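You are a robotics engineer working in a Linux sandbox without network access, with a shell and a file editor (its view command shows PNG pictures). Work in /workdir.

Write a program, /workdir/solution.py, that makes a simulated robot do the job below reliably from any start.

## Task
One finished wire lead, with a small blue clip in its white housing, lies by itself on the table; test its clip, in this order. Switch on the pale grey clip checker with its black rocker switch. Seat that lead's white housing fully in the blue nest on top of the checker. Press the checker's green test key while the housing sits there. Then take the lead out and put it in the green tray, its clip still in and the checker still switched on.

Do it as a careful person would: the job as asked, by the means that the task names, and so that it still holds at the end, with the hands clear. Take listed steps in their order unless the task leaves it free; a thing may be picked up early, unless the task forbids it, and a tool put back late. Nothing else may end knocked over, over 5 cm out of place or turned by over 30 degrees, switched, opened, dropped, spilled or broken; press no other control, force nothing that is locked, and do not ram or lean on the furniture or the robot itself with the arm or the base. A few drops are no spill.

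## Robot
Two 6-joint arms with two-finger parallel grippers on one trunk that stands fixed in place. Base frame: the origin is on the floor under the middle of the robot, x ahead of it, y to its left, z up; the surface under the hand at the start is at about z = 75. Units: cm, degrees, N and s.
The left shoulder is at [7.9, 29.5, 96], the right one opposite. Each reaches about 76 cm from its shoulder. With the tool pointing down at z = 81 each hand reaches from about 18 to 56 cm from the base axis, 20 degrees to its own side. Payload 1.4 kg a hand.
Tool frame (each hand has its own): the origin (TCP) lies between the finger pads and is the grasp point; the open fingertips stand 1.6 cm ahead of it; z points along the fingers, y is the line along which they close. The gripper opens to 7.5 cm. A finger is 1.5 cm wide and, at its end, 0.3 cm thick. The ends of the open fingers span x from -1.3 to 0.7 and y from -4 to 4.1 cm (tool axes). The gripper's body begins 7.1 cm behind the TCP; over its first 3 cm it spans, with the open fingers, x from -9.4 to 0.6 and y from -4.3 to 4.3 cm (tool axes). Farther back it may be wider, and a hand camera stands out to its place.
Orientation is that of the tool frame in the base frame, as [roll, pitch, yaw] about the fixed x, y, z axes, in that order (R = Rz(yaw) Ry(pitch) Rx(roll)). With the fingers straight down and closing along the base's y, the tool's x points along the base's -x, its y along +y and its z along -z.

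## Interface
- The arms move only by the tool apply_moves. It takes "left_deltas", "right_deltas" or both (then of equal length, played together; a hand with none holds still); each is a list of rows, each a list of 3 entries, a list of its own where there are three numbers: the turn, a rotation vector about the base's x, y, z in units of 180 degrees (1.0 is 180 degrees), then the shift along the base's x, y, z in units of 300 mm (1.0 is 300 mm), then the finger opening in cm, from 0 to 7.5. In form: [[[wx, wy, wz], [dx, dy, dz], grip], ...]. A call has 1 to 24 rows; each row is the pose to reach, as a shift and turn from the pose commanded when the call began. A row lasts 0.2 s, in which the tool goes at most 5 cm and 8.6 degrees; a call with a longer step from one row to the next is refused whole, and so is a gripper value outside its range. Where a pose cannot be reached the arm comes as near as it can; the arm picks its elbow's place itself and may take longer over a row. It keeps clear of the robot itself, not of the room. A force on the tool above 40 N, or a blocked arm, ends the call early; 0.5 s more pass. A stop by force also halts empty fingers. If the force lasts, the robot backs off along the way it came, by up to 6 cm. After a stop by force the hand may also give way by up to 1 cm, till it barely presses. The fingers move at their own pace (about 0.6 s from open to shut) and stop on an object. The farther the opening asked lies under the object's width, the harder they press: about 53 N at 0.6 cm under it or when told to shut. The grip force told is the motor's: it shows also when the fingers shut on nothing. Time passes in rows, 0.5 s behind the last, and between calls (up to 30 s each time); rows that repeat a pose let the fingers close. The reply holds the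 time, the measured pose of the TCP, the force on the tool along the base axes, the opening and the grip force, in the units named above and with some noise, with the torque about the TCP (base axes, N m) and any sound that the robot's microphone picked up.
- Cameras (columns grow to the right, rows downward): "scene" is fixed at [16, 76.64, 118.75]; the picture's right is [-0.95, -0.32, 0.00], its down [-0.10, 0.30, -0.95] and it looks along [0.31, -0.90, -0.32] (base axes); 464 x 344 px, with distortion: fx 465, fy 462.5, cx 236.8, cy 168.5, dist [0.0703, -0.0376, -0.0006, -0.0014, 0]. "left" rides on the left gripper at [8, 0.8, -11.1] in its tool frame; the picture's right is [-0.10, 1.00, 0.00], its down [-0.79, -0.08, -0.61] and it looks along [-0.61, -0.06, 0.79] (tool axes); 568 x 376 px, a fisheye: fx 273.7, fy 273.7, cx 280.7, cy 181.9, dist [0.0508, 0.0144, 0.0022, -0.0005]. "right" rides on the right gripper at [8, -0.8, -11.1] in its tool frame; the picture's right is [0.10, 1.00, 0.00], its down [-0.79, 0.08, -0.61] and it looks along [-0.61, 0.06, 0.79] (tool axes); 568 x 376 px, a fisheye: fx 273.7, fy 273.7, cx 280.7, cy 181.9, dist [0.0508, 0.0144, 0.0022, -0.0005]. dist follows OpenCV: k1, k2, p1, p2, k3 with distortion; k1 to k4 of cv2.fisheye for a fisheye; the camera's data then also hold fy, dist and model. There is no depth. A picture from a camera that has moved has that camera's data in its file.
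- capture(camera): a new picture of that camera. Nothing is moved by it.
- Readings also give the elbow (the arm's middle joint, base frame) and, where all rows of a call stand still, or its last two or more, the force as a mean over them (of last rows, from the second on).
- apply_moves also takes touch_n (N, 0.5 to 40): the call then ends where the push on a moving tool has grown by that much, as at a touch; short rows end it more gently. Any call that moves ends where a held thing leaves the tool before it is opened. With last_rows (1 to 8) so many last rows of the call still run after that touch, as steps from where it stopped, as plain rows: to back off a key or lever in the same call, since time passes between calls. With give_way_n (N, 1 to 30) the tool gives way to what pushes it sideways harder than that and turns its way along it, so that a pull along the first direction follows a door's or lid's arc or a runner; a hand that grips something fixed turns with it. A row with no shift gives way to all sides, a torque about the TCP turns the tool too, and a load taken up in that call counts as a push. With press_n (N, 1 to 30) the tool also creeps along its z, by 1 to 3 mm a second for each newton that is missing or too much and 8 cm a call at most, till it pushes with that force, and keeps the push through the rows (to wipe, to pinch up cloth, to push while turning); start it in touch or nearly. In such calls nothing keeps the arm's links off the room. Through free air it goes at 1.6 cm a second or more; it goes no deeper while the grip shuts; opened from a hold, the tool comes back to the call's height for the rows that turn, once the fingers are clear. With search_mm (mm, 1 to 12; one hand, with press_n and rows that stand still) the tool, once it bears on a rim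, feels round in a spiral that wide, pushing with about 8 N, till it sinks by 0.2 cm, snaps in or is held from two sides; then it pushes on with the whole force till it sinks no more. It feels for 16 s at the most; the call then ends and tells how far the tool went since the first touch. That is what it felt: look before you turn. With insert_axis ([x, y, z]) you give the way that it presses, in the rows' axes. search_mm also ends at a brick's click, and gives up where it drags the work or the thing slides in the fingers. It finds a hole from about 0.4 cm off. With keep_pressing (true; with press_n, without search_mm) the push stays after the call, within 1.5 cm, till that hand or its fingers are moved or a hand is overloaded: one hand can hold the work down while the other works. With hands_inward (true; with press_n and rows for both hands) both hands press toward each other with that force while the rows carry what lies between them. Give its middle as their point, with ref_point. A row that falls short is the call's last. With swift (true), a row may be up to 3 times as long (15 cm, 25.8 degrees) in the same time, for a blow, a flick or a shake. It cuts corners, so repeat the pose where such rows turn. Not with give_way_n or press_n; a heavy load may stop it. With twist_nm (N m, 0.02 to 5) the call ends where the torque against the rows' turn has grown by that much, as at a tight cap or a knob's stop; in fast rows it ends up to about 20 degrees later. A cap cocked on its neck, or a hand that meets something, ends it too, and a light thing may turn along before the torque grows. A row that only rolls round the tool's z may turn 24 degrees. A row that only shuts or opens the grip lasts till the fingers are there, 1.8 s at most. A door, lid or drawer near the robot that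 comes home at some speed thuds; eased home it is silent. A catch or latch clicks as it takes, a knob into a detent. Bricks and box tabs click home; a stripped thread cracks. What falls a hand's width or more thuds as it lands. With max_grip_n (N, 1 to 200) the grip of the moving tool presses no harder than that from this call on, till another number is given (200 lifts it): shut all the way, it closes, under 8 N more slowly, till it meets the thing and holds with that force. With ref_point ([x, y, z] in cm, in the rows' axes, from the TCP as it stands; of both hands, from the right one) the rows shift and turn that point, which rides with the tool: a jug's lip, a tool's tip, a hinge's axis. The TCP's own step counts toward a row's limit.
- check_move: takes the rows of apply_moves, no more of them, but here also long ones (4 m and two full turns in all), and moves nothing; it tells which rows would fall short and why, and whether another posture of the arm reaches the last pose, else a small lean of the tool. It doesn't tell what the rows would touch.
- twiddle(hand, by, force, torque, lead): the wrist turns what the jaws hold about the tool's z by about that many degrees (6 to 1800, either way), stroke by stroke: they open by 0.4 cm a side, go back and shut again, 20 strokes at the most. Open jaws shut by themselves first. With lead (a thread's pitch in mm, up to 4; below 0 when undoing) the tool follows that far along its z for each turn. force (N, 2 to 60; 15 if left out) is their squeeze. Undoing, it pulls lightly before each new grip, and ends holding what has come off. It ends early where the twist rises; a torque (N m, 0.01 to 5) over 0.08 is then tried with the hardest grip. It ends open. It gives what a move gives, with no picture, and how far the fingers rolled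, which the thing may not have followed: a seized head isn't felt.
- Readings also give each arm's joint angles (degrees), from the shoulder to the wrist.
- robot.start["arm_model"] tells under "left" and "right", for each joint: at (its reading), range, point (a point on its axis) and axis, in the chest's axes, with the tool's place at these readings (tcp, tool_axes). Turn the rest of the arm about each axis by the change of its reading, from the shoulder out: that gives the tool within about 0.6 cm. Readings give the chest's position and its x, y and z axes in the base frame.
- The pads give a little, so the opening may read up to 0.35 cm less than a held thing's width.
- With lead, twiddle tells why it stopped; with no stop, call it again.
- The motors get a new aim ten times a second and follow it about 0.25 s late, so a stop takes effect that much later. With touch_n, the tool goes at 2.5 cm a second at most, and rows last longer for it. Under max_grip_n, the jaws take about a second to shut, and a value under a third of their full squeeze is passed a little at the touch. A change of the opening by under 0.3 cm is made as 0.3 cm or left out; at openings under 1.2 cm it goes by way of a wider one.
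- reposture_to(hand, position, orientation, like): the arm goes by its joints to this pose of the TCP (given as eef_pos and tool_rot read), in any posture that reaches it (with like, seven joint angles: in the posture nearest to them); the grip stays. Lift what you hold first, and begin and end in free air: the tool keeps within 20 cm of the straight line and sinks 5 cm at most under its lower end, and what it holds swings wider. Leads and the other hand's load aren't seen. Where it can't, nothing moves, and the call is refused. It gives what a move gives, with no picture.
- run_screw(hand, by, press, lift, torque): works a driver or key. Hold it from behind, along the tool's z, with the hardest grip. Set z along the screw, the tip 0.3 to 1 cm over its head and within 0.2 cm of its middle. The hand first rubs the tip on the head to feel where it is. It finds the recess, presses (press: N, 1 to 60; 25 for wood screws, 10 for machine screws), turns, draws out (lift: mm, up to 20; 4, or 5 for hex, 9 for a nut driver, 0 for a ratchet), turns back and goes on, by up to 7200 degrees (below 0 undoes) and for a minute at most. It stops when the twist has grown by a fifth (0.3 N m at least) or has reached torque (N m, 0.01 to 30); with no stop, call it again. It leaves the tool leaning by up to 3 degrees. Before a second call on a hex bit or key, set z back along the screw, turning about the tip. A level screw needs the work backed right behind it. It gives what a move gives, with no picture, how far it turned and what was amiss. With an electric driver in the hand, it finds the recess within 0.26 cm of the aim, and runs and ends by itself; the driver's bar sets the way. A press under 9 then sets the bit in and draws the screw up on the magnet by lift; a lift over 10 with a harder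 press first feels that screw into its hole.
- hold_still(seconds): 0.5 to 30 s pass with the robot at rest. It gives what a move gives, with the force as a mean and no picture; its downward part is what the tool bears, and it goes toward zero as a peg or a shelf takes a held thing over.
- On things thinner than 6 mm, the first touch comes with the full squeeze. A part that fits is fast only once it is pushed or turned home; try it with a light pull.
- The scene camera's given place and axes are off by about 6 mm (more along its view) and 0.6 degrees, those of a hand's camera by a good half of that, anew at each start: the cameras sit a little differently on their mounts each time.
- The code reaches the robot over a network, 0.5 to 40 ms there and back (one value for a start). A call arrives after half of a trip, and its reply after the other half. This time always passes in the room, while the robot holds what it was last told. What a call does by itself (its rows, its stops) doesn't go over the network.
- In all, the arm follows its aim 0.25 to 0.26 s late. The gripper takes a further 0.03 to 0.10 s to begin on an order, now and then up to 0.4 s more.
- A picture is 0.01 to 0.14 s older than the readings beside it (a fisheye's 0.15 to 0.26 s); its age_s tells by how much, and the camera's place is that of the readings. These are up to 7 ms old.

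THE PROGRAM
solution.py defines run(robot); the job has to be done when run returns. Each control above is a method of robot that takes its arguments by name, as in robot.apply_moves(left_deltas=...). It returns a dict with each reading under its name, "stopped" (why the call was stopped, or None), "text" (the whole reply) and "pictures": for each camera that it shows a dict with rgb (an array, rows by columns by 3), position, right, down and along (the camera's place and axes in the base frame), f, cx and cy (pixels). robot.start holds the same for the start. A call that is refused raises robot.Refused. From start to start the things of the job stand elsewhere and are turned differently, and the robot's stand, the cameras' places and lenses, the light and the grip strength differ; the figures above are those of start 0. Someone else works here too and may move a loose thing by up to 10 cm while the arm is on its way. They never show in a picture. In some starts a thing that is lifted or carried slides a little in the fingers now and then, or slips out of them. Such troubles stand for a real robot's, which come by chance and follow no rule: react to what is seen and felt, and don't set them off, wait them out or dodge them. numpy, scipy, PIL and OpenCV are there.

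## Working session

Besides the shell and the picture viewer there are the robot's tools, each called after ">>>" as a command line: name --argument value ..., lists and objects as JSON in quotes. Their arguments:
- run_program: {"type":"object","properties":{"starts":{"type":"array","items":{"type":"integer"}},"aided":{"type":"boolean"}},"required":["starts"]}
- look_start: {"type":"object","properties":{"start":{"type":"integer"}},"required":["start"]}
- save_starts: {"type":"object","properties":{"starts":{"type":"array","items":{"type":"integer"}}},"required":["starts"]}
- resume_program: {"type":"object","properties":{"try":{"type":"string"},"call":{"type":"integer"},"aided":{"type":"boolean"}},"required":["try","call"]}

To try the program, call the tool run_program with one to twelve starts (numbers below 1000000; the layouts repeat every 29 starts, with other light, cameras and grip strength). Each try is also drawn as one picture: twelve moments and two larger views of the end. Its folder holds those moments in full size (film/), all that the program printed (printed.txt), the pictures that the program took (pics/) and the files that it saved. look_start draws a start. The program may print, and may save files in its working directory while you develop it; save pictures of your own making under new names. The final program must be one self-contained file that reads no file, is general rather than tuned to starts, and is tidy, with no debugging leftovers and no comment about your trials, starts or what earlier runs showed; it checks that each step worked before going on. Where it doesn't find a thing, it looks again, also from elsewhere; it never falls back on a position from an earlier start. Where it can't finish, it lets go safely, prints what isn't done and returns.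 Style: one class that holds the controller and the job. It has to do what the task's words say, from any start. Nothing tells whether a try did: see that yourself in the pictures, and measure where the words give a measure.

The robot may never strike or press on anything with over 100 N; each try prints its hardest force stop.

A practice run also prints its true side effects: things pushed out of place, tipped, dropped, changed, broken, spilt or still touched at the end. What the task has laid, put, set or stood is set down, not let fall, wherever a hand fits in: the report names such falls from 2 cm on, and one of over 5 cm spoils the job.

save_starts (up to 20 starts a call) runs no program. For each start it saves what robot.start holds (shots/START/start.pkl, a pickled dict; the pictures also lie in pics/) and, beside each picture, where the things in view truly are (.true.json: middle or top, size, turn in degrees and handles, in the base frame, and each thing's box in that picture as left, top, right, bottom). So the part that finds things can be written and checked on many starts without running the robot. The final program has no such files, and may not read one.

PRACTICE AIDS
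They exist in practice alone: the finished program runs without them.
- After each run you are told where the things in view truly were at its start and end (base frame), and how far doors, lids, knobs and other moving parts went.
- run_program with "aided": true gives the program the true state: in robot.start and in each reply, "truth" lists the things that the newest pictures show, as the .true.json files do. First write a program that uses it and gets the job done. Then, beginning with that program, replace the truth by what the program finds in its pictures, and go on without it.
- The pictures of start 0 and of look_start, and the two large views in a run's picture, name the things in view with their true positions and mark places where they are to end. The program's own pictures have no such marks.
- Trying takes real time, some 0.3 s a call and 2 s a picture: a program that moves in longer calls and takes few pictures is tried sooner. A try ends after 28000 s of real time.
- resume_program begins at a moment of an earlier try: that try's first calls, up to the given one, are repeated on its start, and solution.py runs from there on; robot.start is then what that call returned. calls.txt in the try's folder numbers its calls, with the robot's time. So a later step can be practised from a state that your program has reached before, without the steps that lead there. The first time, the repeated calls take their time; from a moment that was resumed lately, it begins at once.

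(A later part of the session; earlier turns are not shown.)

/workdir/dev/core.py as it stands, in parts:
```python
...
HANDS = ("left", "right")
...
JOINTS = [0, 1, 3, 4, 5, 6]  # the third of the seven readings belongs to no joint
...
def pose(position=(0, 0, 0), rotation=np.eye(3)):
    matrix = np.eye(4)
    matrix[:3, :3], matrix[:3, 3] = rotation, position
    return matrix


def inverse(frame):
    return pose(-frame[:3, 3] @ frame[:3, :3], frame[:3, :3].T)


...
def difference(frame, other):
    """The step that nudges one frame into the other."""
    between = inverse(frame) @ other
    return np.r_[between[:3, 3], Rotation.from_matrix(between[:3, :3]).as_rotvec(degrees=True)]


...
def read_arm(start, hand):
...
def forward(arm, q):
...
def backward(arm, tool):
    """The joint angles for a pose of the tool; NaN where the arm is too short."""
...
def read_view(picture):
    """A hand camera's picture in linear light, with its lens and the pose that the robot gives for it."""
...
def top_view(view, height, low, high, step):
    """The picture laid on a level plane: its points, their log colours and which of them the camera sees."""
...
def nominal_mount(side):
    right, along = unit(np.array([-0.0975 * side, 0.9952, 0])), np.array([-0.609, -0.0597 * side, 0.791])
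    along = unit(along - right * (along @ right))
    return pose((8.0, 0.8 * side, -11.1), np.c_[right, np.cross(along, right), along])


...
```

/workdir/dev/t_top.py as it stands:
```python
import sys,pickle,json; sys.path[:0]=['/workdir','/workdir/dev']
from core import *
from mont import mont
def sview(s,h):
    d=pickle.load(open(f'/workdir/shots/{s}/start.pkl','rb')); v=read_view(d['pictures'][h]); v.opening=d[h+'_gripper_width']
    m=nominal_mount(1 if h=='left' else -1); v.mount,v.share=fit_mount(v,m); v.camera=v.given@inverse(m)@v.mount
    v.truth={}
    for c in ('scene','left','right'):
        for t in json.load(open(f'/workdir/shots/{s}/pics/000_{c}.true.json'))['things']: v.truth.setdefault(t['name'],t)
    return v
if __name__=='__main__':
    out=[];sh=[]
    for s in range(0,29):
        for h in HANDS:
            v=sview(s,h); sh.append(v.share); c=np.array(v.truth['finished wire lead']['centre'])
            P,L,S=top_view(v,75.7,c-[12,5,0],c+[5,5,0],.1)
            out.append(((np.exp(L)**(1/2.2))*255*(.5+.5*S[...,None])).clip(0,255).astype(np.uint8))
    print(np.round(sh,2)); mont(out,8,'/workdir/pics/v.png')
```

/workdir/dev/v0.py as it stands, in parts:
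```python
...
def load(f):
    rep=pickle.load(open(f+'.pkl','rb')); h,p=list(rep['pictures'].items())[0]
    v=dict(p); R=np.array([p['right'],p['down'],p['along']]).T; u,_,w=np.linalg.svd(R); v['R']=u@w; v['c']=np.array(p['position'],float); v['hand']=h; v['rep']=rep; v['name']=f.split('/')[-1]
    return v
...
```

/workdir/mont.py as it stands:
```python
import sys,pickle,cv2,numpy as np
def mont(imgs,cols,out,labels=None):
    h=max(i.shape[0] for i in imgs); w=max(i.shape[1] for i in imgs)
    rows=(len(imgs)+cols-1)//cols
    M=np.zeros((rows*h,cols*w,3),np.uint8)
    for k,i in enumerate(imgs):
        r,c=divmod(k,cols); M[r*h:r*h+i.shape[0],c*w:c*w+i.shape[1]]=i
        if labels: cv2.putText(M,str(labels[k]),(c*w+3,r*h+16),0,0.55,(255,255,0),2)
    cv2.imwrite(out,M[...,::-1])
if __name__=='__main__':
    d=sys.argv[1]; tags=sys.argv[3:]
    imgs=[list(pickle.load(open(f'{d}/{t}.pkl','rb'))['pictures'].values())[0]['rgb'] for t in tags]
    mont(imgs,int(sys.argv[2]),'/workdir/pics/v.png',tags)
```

```bash
cd /workdir && python3 mont.py runs/004_start2 3 a0 a1 a2 a3 a4 a5 && cp pics/v.png pics/v1.png && python3 mont.py runs/006_start17 3 c0 c2 c4 c6 c8 c10 && cp pics/v.png pics/v2.png; cat runs/006_start17/printed.txt | head -40; cat runs/006_start17/log.txt 2>/dev/null | head -40
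```

```text
2.8 goto r [40. -8. 90.] err [-0.02 -0.04  0.18] [ 0.3 -0.   0.1] F [0.0, -0.7, 0.0] dq [-0.2 -0.3  0.1  0.1 -0.3 -0.2] w 7.5
c0 46 err
5.5 goto r [39.54 -8.   80.54] err [0.22 0.09 0.47] [ 0.7 -0.  -0.1] F [0.0, -0.3, 2.5] dq [-0.4 -0.7 -0.4  0.5 -0.6  0.1] w 7.5
c1 46 err
8.7 goto r [37.58 -5.42 80.54] err [-0.23  0.07 -0.48] [-0.5  0.8 -0.1] F [1.7, 1.7, -2.0] dq [ 0.3  0.9 -0.3  0.3  0.4  0.4] w 7.5
12.0 goto r [45. -8. 92.] err [-0.32  0.31  0.22] [ 0.3 -0.2  0.9] F [-3.6, -1.7, -0.9] dq [ 0.5 -0.6  0.5 -0.3 -0.4 -0.3] w 7.5
c2 40 err
15.3 goto r [60.26 -0.3  88.64] err [-0.11  0.37  0.73] [ 0.6 -0.5  0.1] F [-3.6, -1.9, 0.6] dq [ 0.3 -0.5 -0.3  0.2 -0.2  0.2] w 7.5
c3 45 err
17.1 goto r [63.51 -0.3  84.81] err [-0.15  0.31  0.96] [ 0.6 -0.   0.3] F [-0.3, 0.6, 0.6] dq [ 0.2  0.2 -2.6  2.3 -0.4  0.2] w 7.5
c4 40 err
20.3 goto r [59.38  3.38 84.64] err [-0.3  -0.06 -1.05] [-0.6  0.8 -0.5] F [6.8, 4.6, -0.6] dq [ 0.2  0.6  0.9 -0.6  0.4  0.4] w 7.5
c5 45 err
22.6 goto r [59.69  1.62 84.81] err [-0.13 -0.22 -1.01] [-0.8  1.2  0.2] F [6.0, 4.4, -0.9] dq [-0.2  1.3 -0.9  0.9 -0.3 -0.3] w 7.5
c6 50 err
24.8 goto r [58.65 -2.   83.49] err [-0.08 -0.26 -0.82] [-0.6  1.1  0.5] F [4.9, 4.0, -1.3] dq [-0.3  1.  -0.4  0.5 -0.6 -0.5] w 7.5
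27.6 goto r [ 45. -10.  92.] err [ 0.    0.3  -0.42] [-0.2 -0.1  0.4] F [3.9, 2.1, 0.7] dq [ 0.4  0.5  0.2 -0.8  0.2 -0.1] w 7.5
29.9 goto r [ 38. -10.  90.] err [-0.1   0.02  0.17] [ 0.1 -0.4  0.3] F [-3.9, -1.2, -0.1] dq [ 0.2 -0.6  0.4 -0.4  0.1 -0.1] w 1.0
33.8 goto l [36. 16. 98.] err [ 0.08 -0.07 -0.13] [0.3 0.4 0.4] F [2.8, -1.4, 1.4] dq [ 0.2  0.6 -0.3  0.1  0.3  0.5] w 7.5
c7 56 err
36.4 goto l [37.68  1.15 97.43] err [ 0.29 -0.03  0.51] [-0.1 -0.6  0.2] F [-0.2, -0.1, 1.6] dq [-0.  -0.  -0.8  0.5  0.2 -0.1] w 7.5
41.1 goto l [30. 20. 98.] err [-0.12  0.02 -0.09] [-0.3  0.  -0.6] F [-2.2, 0.6, -0.8] dq [-0.1 -0.4  0.7 -0.4 -0.3 -0.6] w 7.5
43.9 goto r [ 32. -25.  98.] err [ 0.24  0.04 -0.09] [-0.3 -0.1 -0.1] F [3.0, 0.2, 0.6] dq [ 0.2  0.5 -0.3 -0.3  0.3  0.3] w 1.0
c8 44 err
48.2 goto l [60.65 -2.61 91.57] err [-0.16  0.09  0.59] [-0.6 -0.1  0.1] F [-2.0, 2.0, 1.0] dq [-0.2 -1.5  1.8 -0.6 -0.3  0.4] w 7.5
c9 40 err
50.5 goto l [60.38 -3.38 84.64] err [-0.13 -0.06  0.5 ] [-0.  -0.2  0.3] F [-7.2, 2.7, -0.2] dq [ 0.2 -1.1  1.  -0.3  0.4  0.3] w 7.5
c10 40 err
52.9 goto l [56.43 -4.81 84.64] err [ 0.18 -0.06  0.5 ] [-0.1 -0.3  0.7] F [0.1, -0.1, 0.4] dq [ 0.   0.3 -1.7  0.7  0.5  0.6] w 7.5
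c11 40 err
55.7 goto l [52.63 -2.49 84.64] err [ 0.15  0.14 -0.6 ] [ 0.4  0.8 -0.4] F [6.0, -2.8, -1.2] dq [-0.3  1.4 -1.5  1.2 -0.4 -0.6] w 7.5
```

View /workdir/pics/v1.png

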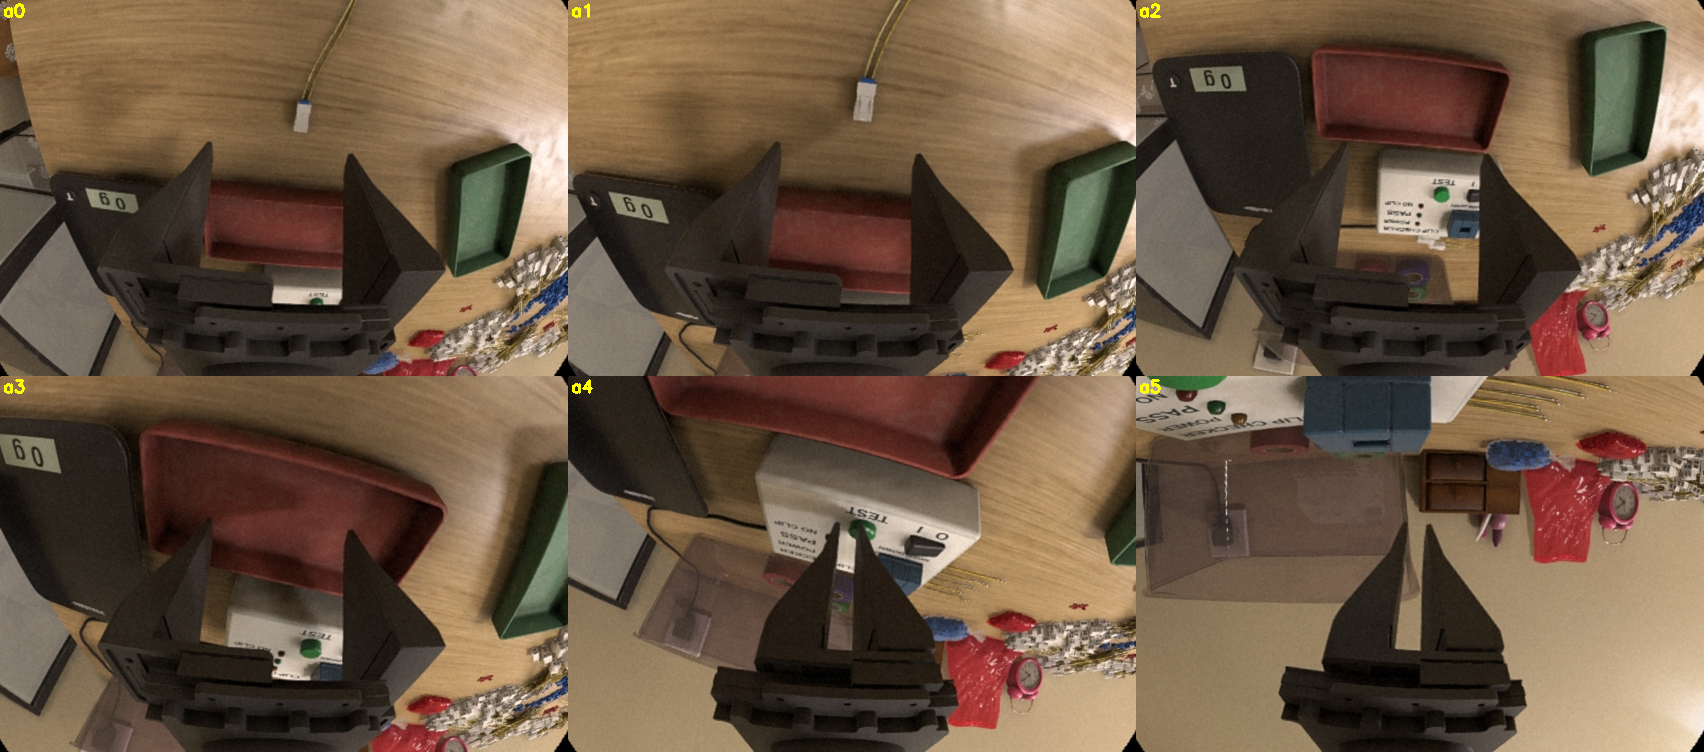

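View /workdir/pics/v2.png

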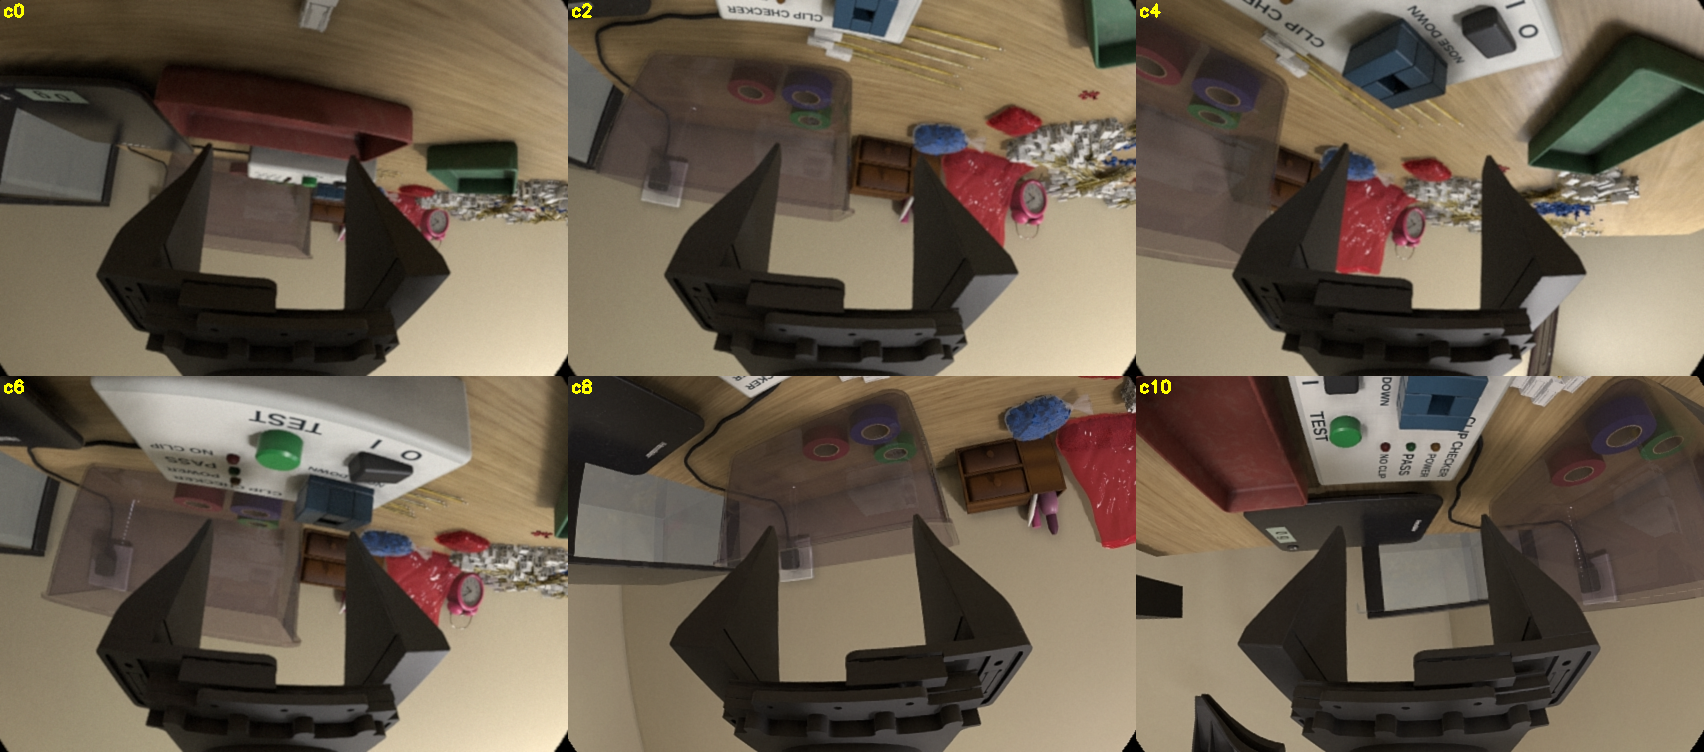

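```bash
cd /workdir && cat > dev/t_k.py <<'E'
import sys,pickle,json,glob; sys.path[:0]=['/workdir','/workdir/dev']
from core import *
np.set_printoptions(precision=2,suppress=True,linewidth=200)
def jac(arm,q):
    T=forward(arm,q); J=[]
    for e in np.eye(6):
        T2=forward(arm,q+e*1e-3); J.append(np.r_[(T2[:3,3]-T[:3,3])/100/np.radians(1e-3),Rotation.from_matrix(T2[:3,:3]@T[:3,:3].T).as_rotvec()/np.radians(1e-3)])
    return np.array(J)
d=pickle.load(open('/workdir/shots/17/start.pkl','rb'))
for run in ('007_start17','007_start46'):
  for h in HANDS:
    arm=read_arm(d,h); A=[];B=[]
    for f in sorted(glob.glob(f'/workdir/runs/{run}/{h[0]}??.pkl')):
        r=pickle.load(open(f,'rb'))
        T=pose(r[h+'_eef_pos'],Rotation.from_euler('xyz',r[h+'_tool_rot'],degrees=True).as_matrix()); q=backward(arm,T)
        c=backward(arm,pose(*r['cmd'][h])); tau=-jac(arm,q)@np.r_[r[h+'_ft_force'],r[h+'_moment']]
        A.append(np.radians(c-q)); B.append(tau)
        p=r['pictures'][h]; v=read_view(p); q2=backward(arm,v.given@inverse(nominal_mount(arm.side)))
    A=np.array(A);B=np.array(B)
    print(run,h,'K',(A*B).sum(0)/(A*A).sum(0),'corr',[round(np.corrcoef(A[:,i],B[:,i])[0,1],2) for i in range(6)],'tau rms',np.sqrt((B**2).mean(0)))
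print({k:v for k,v in r.items() if k not in('pictures','truth','cmd')})
print({k:v for k,v in p.items() if k!='rgb'}); print(q,q2,r[h+'_joint angles'])
print(np.c_[np.degrees(A),B])
for c in ('scene','left','right'):
  for t in json.load(open(f'/workdir/shots/0/pics/000_{c}.true.json'))['things']:
    if 'lead' not in t['name']: print(c,t['name'],t.get('centre'),t.get('size'))
E
python3 dev/t_k.py
```

```text
007_start17 left K [ 74.93  -1.23  63.43 -53.14  -2.3    2.29] corr [np.float64(0.47), np.float64(-0.14), np.float64(0.72), np.float64(-0.62), np.float64(-0.03), np.float64(0.31)] tau rms [0.63 0.55 1.25 0.94 0.35 0.12]
007_start17 right K [ 72.9   12.68  64.65 -46.07 -12.06   3.43] corr [np.float64(0.42), np.float64(0.24), np.float64(0.65), np.float64(-0.65), np.float64(-0.28), np.float64(0.01)] tau rms [0.71 0.67 1.07 0.82 0.33 0.11]
007_start46 left K [120.87   5.29  69.63 -39.44  -8.41   6.1 ] corr [np.float64(0.64), np.float64(0.01), np.float64(0.76), np.float64(-0.52), np.float64(-0.17), np.float64(0.22)] tau rms [0.68 0.64 1.15 0.85 0.35 0.12]
007_start46 right K [114.43   3.57  22.26 -27.94 -14.49   4.1 ] corr [np.float64(0.66), np.float64(0.17), np.float64(0.41), np.float64(-0.49), np.float64(-0.28), np.float64(0.18)] tau rms [0.69 0.6  1.1  0.8  0.35 0.11]
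{'stopped': None, 'text': 'taken', 'clock': 58.7, 'left_eef_pos': [27.95, 27.95, 97.87], 'left_tool_rot': [179.8, -0.5, -179.9], 'left_ft_force': [1.2, -0.6, 0.8], 'left_moment': [0.05, -0.01, 0.0], 'left_gripper_width': 7.49, 'left_finger_force': 0.2, 'left_joint angles': [4.5, -1.3, 0.0, 106.3, 75.5, 90.2, 4.6], 'left_elbow': [7.41, 29.9, 122.38], 'right_eef_pos': [61.37, -4.34, 89.85], 'right_tool_rot': [153.0, 4.2, 92.2], 'right_ft_force': [-2.3, -1.4, 0.2], 'right_moment': [0.01, 0.02, 0.06], 'right_gripper_width': 7.49, 'right_finger_force': 0.1, 'right_joint angles': [24.7, 59.1, 0.0, 39.8, 57.2, 103.5, 108.6], 'right_elbow': [28.4, -19.7, 109.61], 'chest position': [0.01, -0.0, 96.0], 'chest axes': [[1.0, 0.0, 0.0], [0.0, 1.0, 0.0], [0.0, 0.0, 1.0]], 'arm_model': {'left': {'at': [31.69, 16.52, 0.0, 84.56, 78.81, 89.74, 31.39], 'range': [[-148.0, 173.0], [-88.0, 118.0], [0.0, 0.0], [2.0, 175.0], [-88.0, 88.0], [2.0, 178.0], [-118.0, 118.0]], 'point': [[6.0, 30.0, -4.09], [7.7, 28.95, 0.0], [7.7, 28.95, 0.0], [14.09, 25.0, 25.31], [35.53, 11.77, 26.49], [38.9, 9.69, 19.1], [35.54, 11.74, 15.56]], 'axis': [[0.0, 0.0, -1.0], [0.5254, 0.8509, 0.0], [0.0, 0.0, 0.0], [0.5254, 0.8509, 0.0], [0.5254, 0.8509, 0.0], [0.8509, -0.5254, 0.0019], [0.0008, 0.0049, 1.0]], 'slides': [False, False, False, False, False, False, False], 'tcp': [31.13, 11.7, 2.46], 'tool_axes': [[-1.0, 0.0052, 0.0007], [0.0052, 1.0, -0.0049], [-0.0008, -0.0049, -1.0]]}, 'right': {'at': [33.28, 19.58, 0.0, 80.56, 79.58, 89.75, 33.28], 'range': [[-148.0, 173.0], [-88.0, 118.0], [0.0, 0.0], [2.0, 175.0], [-88.0, 88.0], [2.0, 178.0], [-118.0, 118.0]], 'point': [[6.0, -30.0, -4.09], [7.67, -28.9, 0.0], [7.67, -28.9, 0.0], [15.07, -24.05, 24.87], [36.11, -10.23, 26.47], [39.44, -8.05, 19.09], [36.15, -10.19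, 15.54]], 'axis': [[0.0, 0.0, 1.0], [-0.5487, 0.836, 0.0], [0.0, 0.0, 0.0], [-0.5487, 0.836, 0.0], [-0.5487, 0.836, 0.0], [-0.836, -0.5487, -0.005], [0.0018, 0.0063, -1.0]], 'slides': [False, False, False, False, False, False, False], 'tcp': [31.77, -10.11, 2.43], 'tool_axes': [[-1.0, 0.0, -0.0018], [0.0, 1.0, 0.0063], [0.0018, 0.0063, -1.0]]}}, 'left_mean force': [1.63, -0.38, 0.47], 'right_mean force': [-2.96, -2.26, -0.31], "left joints allow a turn about the tool's z of": [130.0, -120.0], "right joints allow a turn about the tool's z of": [0.0, -10.0], 'taken': ''}
{'position': array([55.21,  4.26, 98.82]), 'right': array([0.88, 0.16, 0.44]), 'down': array([-0.18, -0.75,  0.64]), 'along': array([ 0.44, -0.64, -0.63]), 'f': 273.7, 'cx': 280.7, 'cy': 181.9, 'fy': 273.7, 'dist': array([ 0.05,  0.01,  0.  , -0.  ]), 'model': 'fisheye', 'age_s': 0.166}
[ 24.71  59.05  39.81  57.21 103.54 108.62] [ 24.89  59.    39.81  57.26 103.56 108.81] [24.7, 59.1, 0.0, 39.8, 57.2, 103.5, 108.6]
[[-0.1   0.67  0.16 -0.37 -0.43 -0.26 -0.34  0.49 -0.16 -0.24  0.08 -0.05]
 [ 0.24  1.19 -1.36  1.06  0.44  0.12  0.04 -1.37 -2.2  -1.63  0.11 -0.26]
 [-0.3  -0.96  0.54 -0.79 -0.37  0.34 -0.65 -0.08  1.17  0.95  0.24  0.24]
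 [-0.23 -0.48 -0.74 -0.53 -0.38  0.46 -0.15 -0.83 -1.02 -0.62 -0.01 -0.06]
 [ 0.17 -0.05  0.15 -0.46  0.38  0.35 -0.12 -0.18  0.56  0.08  0.36  0.12]
 [-0.1  -0.65 -0.6   0.29 -0.08  0.44 -0.43 -1.39 -0.79 -0.29  0.18 -0.06]
 [-0.25 -1.09  0.63 -0.71 -0.39  0.25 -0.35 -0.61  0.7   0.42  0.08  0.09]
 [ 0.16  0.63 -0.38  0.42  0.23  0.12  0.17  0.2  -1.15 -0.75 -0.15 -0.06]
 [ 0.15  0.97 -0.97  0.77  0.25  0.09  1.01 -0.15 -1.09 -0.9  -0.53 -0.1 ]
 [-0.3  -0.94  0.91 -0.69 -0.41 -0.01 -1.1  -0.14  1.3   1.08  0.6   0.08]
 [ 0.15  0.75 -0.53 -0.53  0.15  0.1   1.47  0.08 -1.13 -0.75 -0.78  0.1 ]
 [-0.34 -0.87  0.27 -0.35 -0.32  0.17 -0.93 -0.27  1.    0.62  0.41  0.05]
 [-0.26 -0.12 -0.57  0.51 -0.38  0.15 -0.47 -0.93 -1.14 -0.6   0.11 -0.06]
 [ 0.21  1.93 -3.11  2.02  0.59  0.28  0.14  0.43  0.39  0.23  0.    0.02]
 [-0.16 -0.6  -0.22 -0.18 -0.16  0.35 -0.89  0.8   1.81  1.46  0.3   0.03]
 [-0.28 -0.4  -0.13 -0.36 -0.28  0.46 -0.49 -0.13  1.    0.64  0.21  0.02]
 [ 0.33  1.17 -1.07  0.61  0.8   0.36  1.13 -0.61 -1.68 -1.39 -0.39  0.13]
 [-0.2   0.28  0.17  0.32 -0.37  0.48 -0.57 -0.55 -0.9  -0.74  0.14 -0.02]
 [ 0.17  0.68 -1.55  0.55 -0.38  0.11  0.27  0.19  0.36  0.32 -0.14  0.05]
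 [-0.22 -0.67  0.34 -0.99 -0.39  0.26  1.04 -0.29  1.07  0.55 -0.8  -0.05]
 [ 0.2  -0.6   0.13 -0.6   0.11  0.39  0.47 -0.27  0.75  0.34 -0.3  -0.06]
 [ 0.28  1.92 -2.8   1.81  0.46  0.37  0.13 -0.06 -0.47 -0.58 -0.01  0.14]]
scene checker power switch [58.8, 5.3, 79.1] None
scene checker nest None [1.2, 0.9]
scene checker test key [58.8, 1.5, 79.4] None
scene pass tray [63.0, 17.2, 76.4] [16.6, 8.5, 2.6]
scene rework tray [50.3, -2.7, 76.3] [16.6, 8.5, 2.6]
scene parts scale tare button [48.9, -26.4, 76.9] None
scene parts scale [57.5, -20.9, 75.9] [17.0, 22.0, 1.8]
scene clip checker [61.5, 1.5, 77.8] [13.0, 10.0, 5.7]
left checker power switch [58.8, 5.3, 79.1] None
left checker nest None [1.2, 0.9]
left checker test key [58.8, 1.5, 79.4] None
left pass tray [63.0, 17.2, 76.4] [16.6, 8.5, 2.6]
left rework tray [50.3, -2.7, 76.3] [16.6, 8.5, 2.6]
left parts scale tare button [48.9, -26.4, 76.9] None
left parts scale [57.5, -20.9, 75.9] [17.0, 22.0, 1.8]
left clip checker [61.5, 1.5, 77.8] [13.0, 10.0, 5.7]
right checker power switch [58.8, 5.3, 79.1] None
right checker nest None [1.2, 0.9]
right checker test key [58.8, 1.5, 79.4] None
right pass tray [63.0, 17.2, 76.4] [16.6, 8.5, 2.6]
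right rework tray [50.3, -2.7, 76.3] [16.6, 8.5, 2.6]
right parts scale tare button [48.9, -26.4, 76.9] None
right parts scale [57.5, -20.9, 75.9] [17.0, 22.0, 1.8]
right clip checker [61.5, 1.5, 77.8] [13.0, 10.0, 5.7]
```

```bash
cd /workdir && cat > dev/t_k2.py <<'E'
import sys,pickle,json,glob; sys.path[:0]=['/workdir','/workdir/dev']
from core import *
np.set_printoptions(precision=3,suppress=True,linewidth=200)
for run in ('007_start17','007_start46'):
  for h in HANDS:
    d=pickle.load(open('/workdir/shots/17/start.pkl','rb'))
    arm=read_arm(d,h); A=[];B=[];C=[]
    for f in sorted(glob.glob(f'/workdir/runs/{run}/{h[0]}??.pkl')):
        r=pickle.load(open(f,'rb'))
        T=pose(r[h+'_eef_pos'],Rotation.from_euler('xyz',r[h+'_tool_rot'],degrees=True).as_matrix())
        F=forward(arm,np.array(r[h+'_joint angles'])[JOINTS]); v=read_view(r['pictures'][h])
        G=v.given@inverse(nominal_mount(arm.side))
        A.append(np.r_[T[:3,3]-F[:3,3],difference(F,T)]); B.append(np.r_[G[:3,3]-F[:3,3],difference(F,G)]); C.append(np.r_[G[:3,3]-T[:3,3],difference(T,G)])
    for n,M in (('eef-fk',A),('cam-fk',B),('cam-eef',C)): print(run,h,n,np.mean(M,0),np.std(M,0))
print(r['pictures'][h]['position'],r['pictures'][h]['right'], vars(arm))
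for s in range(0,29,4):
    d=pickle.load(open(f'/workdir/shots/{s}/start.pkl','rb')); h='left'; arm=read_arm(d,h)
    T=pose(d[h+'_eef_pos'],Rotation.from_euler('xyz',d[h+'_tool_rot'],degrees=True).as_matrix()); F=forward(arm,np.array(d['arm_model'][h]['at'])[JOINTS]); G=read_view(d['pictures'][h]).given@inverse(nominal_mount(1))
    print(s,T[:3,3]-F[:3,3],G[:3,3]-F[:3,3],difference(F,G)[3:],np.array(d['arm_model'][h]['tcp'])+d['chest position']-F[:3,3],arm.base,arm.shoulder,arm.upper,arm.fore)
E
python3 dev/t_k2.py
```

```text
007_start17 left eef-fk [-0.011 -0.001  0.009 -0.009 -0.002 -0.012  0.     0.004 -0.001] [0.022 0.021 0.043 0.034 0.035 0.021 0.061 0.046 0.046]
007_start17 left cam-fk [ 0.059 -0.005 -0.027  0.012  0.014  0.058 -0.043  0.068 -0.016] [0.026 0.03  0.038 0.041 0.034 0.027 0.081 0.045 0.047]
007_start17 left cam-eef [ 0.07  -0.004 -0.037  0.022  0.015  0.07  -0.043  0.064 -0.015] [0.026 0.022 0.017 0.031 0.026 0.022 0.063 0.045 0.026]
007_start17 right eef-fk [-0.005 -0.016  0.02   0.002 -0.001 -0.021  0.001  0.012 -0.002] [0.021 0.022 0.031 0.023 0.03  0.025 0.058 0.045 0.047]
007_start17 right cam-fk [ 0.051  0.129  0.042 -0.059  0.017  0.03  -0.032 -0.067 -0.014] [0.031 0.039 0.034 0.089 0.102 0.039 0.056 0.071 0.042]
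007_start17 right cam-eef [ 0.057  0.145  0.022 -0.061  0.018  0.052 -0.033 -0.079 -0.013] [0.022 0.032 0.019 0.089 0.099 0.044 0.051 0.073 0.038]
007_start46 left eef-fk [-0.007 -0.009  0.018 -0.014  0.003 -0.015 -0.006 -0.001 -0.006] [0.026 0.027 0.04  0.039 0.033 0.021 0.055 0.056 0.043]
007_start46 left cam-fk [ 0.034  0.053 -0.013  0.049  0.026  0.013  0.01   0.009  0.04 ] [0.026 0.029 0.041 0.049 0.028 0.028 0.041 0.049 0.037]
007_start46 left cam-eef [ 0.04   0.062 -0.031  0.064  0.023  0.028  0.016  0.01   0.046] [0.021 0.021 0.019 0.036 0.026 0.017 0.046 0.029 0.033]
007_start46 right eef-fk [-0.019 -0.01   0.018  0.001 -0.009 -0.025  0.009  0.004 -0.005] [0.018 0.035 0.032 0.033 0.034 0.019 0.053 0.054 0.042]
007_start46 right cam-fk [-0.125  0.076  0.038 -0.003  0.052 -0.081 -0.008 -0.027  0.048] [0.031 0.048 0.041 0.111 0.065 0.044 0.056 0.046 0.04 ]
007_start46 right cam-eef [-0.106  0.085  0.02  -0.004  0.06  -0.056 -0.017 -0.03   0.053] [0.024 0.033 0.021 0.098 0.056 0.04  0.04  0.041 0.029]
[55.21  4.26 98.82] [0.881 0.164 0.444] {'side': -1, 'base': array([  6.01, -29.99,  95.98]), 'shoulder': np.float64(2.003397114902584), 'upper': np.float64(26.39950567719024), 'fore': np.float64(25.220963502610285), 'limits': array([[-148.,  173.],
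       [ -88.,  118.],
       [   2.,  175.],
       [ -88.,   88.],
       [   2.,  178.],
       [-118.,  118.]])}
0 [-0.033 -0.003 -0.   ] [ 0.    -0.041  0.005] [-0.02  -0.086  0.035] [-0.003 -0.003 -0.   ] [ 6.02 30.   95.98] 2.001449474755733 26.39853215616353 25.222630711327483
4 [-0.006 -0.014  0.008] [-0.042  0.047  0.015] [-0.016  0.009 -0.002] [-0.006  0.006  0.008] [ 6.   30.   95.99] 1.9994499243541954 26.395276092513228 25.230089179390543
8 [-0.003 -0.021  0.009] [-0.009 -0.078  0.02 ] [-0.039 -0.131 -0.078] [-0.003 -0.001 -0.001] [ 5.99 30.03 96.  ] 1.9994499243541954 26.397850291264252 25.232714875732263
12 [-0.014 -0.007 -0.028] [-0.122 -0.009 -0.026] [-0.073  0.066 -0.053] [-0.004  0.003 -0.008] [ 6.02 30.01 96.01] 1.999699977496624 26.40607695209571 25.223863700868673
16 [0.002 0.024 0.018] [-0.088 -0.02   0.018] [-0.001 -0.046 -0.024] [ 0.002  0.004 -0.002] [ 6.   29.99 95.99] 1.9960210419732558 26.39835032724583 25.225356290843546
20 [-0.013  0.    -0.005] [-0.034  0.03   0.008] [-0.008 -0.116  0.05 ] [-0.003  0.     0.005] [ 5.99 30.   96.  ] 2.006838309381202 26.394849876443693 25.224198698868513
24 [ 0.009 -0.004 -0.007] [-0.036  0.056  0.003] [ 0.042 -0.047  0.035] [-0.001  0.006  0.003] [ 6.   29.99 96.  ] 2.006838309381202 26.39608304275466 25.225685322702336
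28 [-0.009  0.029 -0.006] [0.002 0.081 0.012] [-0.053 -0.056  0.028] [ 0.001 -0.001  0.004] [ 6.   29.98 96.  ] 2.005617112013158 26.400935589482426 25.22116174961019
```

```bash
cd /workdir && df -h . | tail -1 && cat > dev/t_col.py <<'E'
import sys,pickle,json,glob; sys.path[:0]=['/workdir','/workdir/dev']
from core import *
from t_top import sview
from mont import mont
out=[]
for s in (0,3,7,11,14,22):
    v=sview(s,'left'); P,L,S=top_view(v,76,(25,-25),(75,30),.2)
    r,g,b=np.moveaxis(L,-1,0)
    def im(x,lo,hi): return np.repeat(((x-lo)/(hi-lo)*255*S).clip(0,255).astype(np.uint8)[...,None],3,-1)
    out+=[((np.exp(L)**(1/2.2))*255*(.5+.5*S[...,None])).clip(0,255).astype(np.uint8),im(g-r,-2,2),im(b-r,-2,2),im(b,-5,0),im(g-(r+b)/2,-1,1)]
mont(out,10,'/workdir/pics/v.png')
E
python3 dev/t_col.py
```

```text
/dev/vda        252G  1.8G   80G   3% /
```

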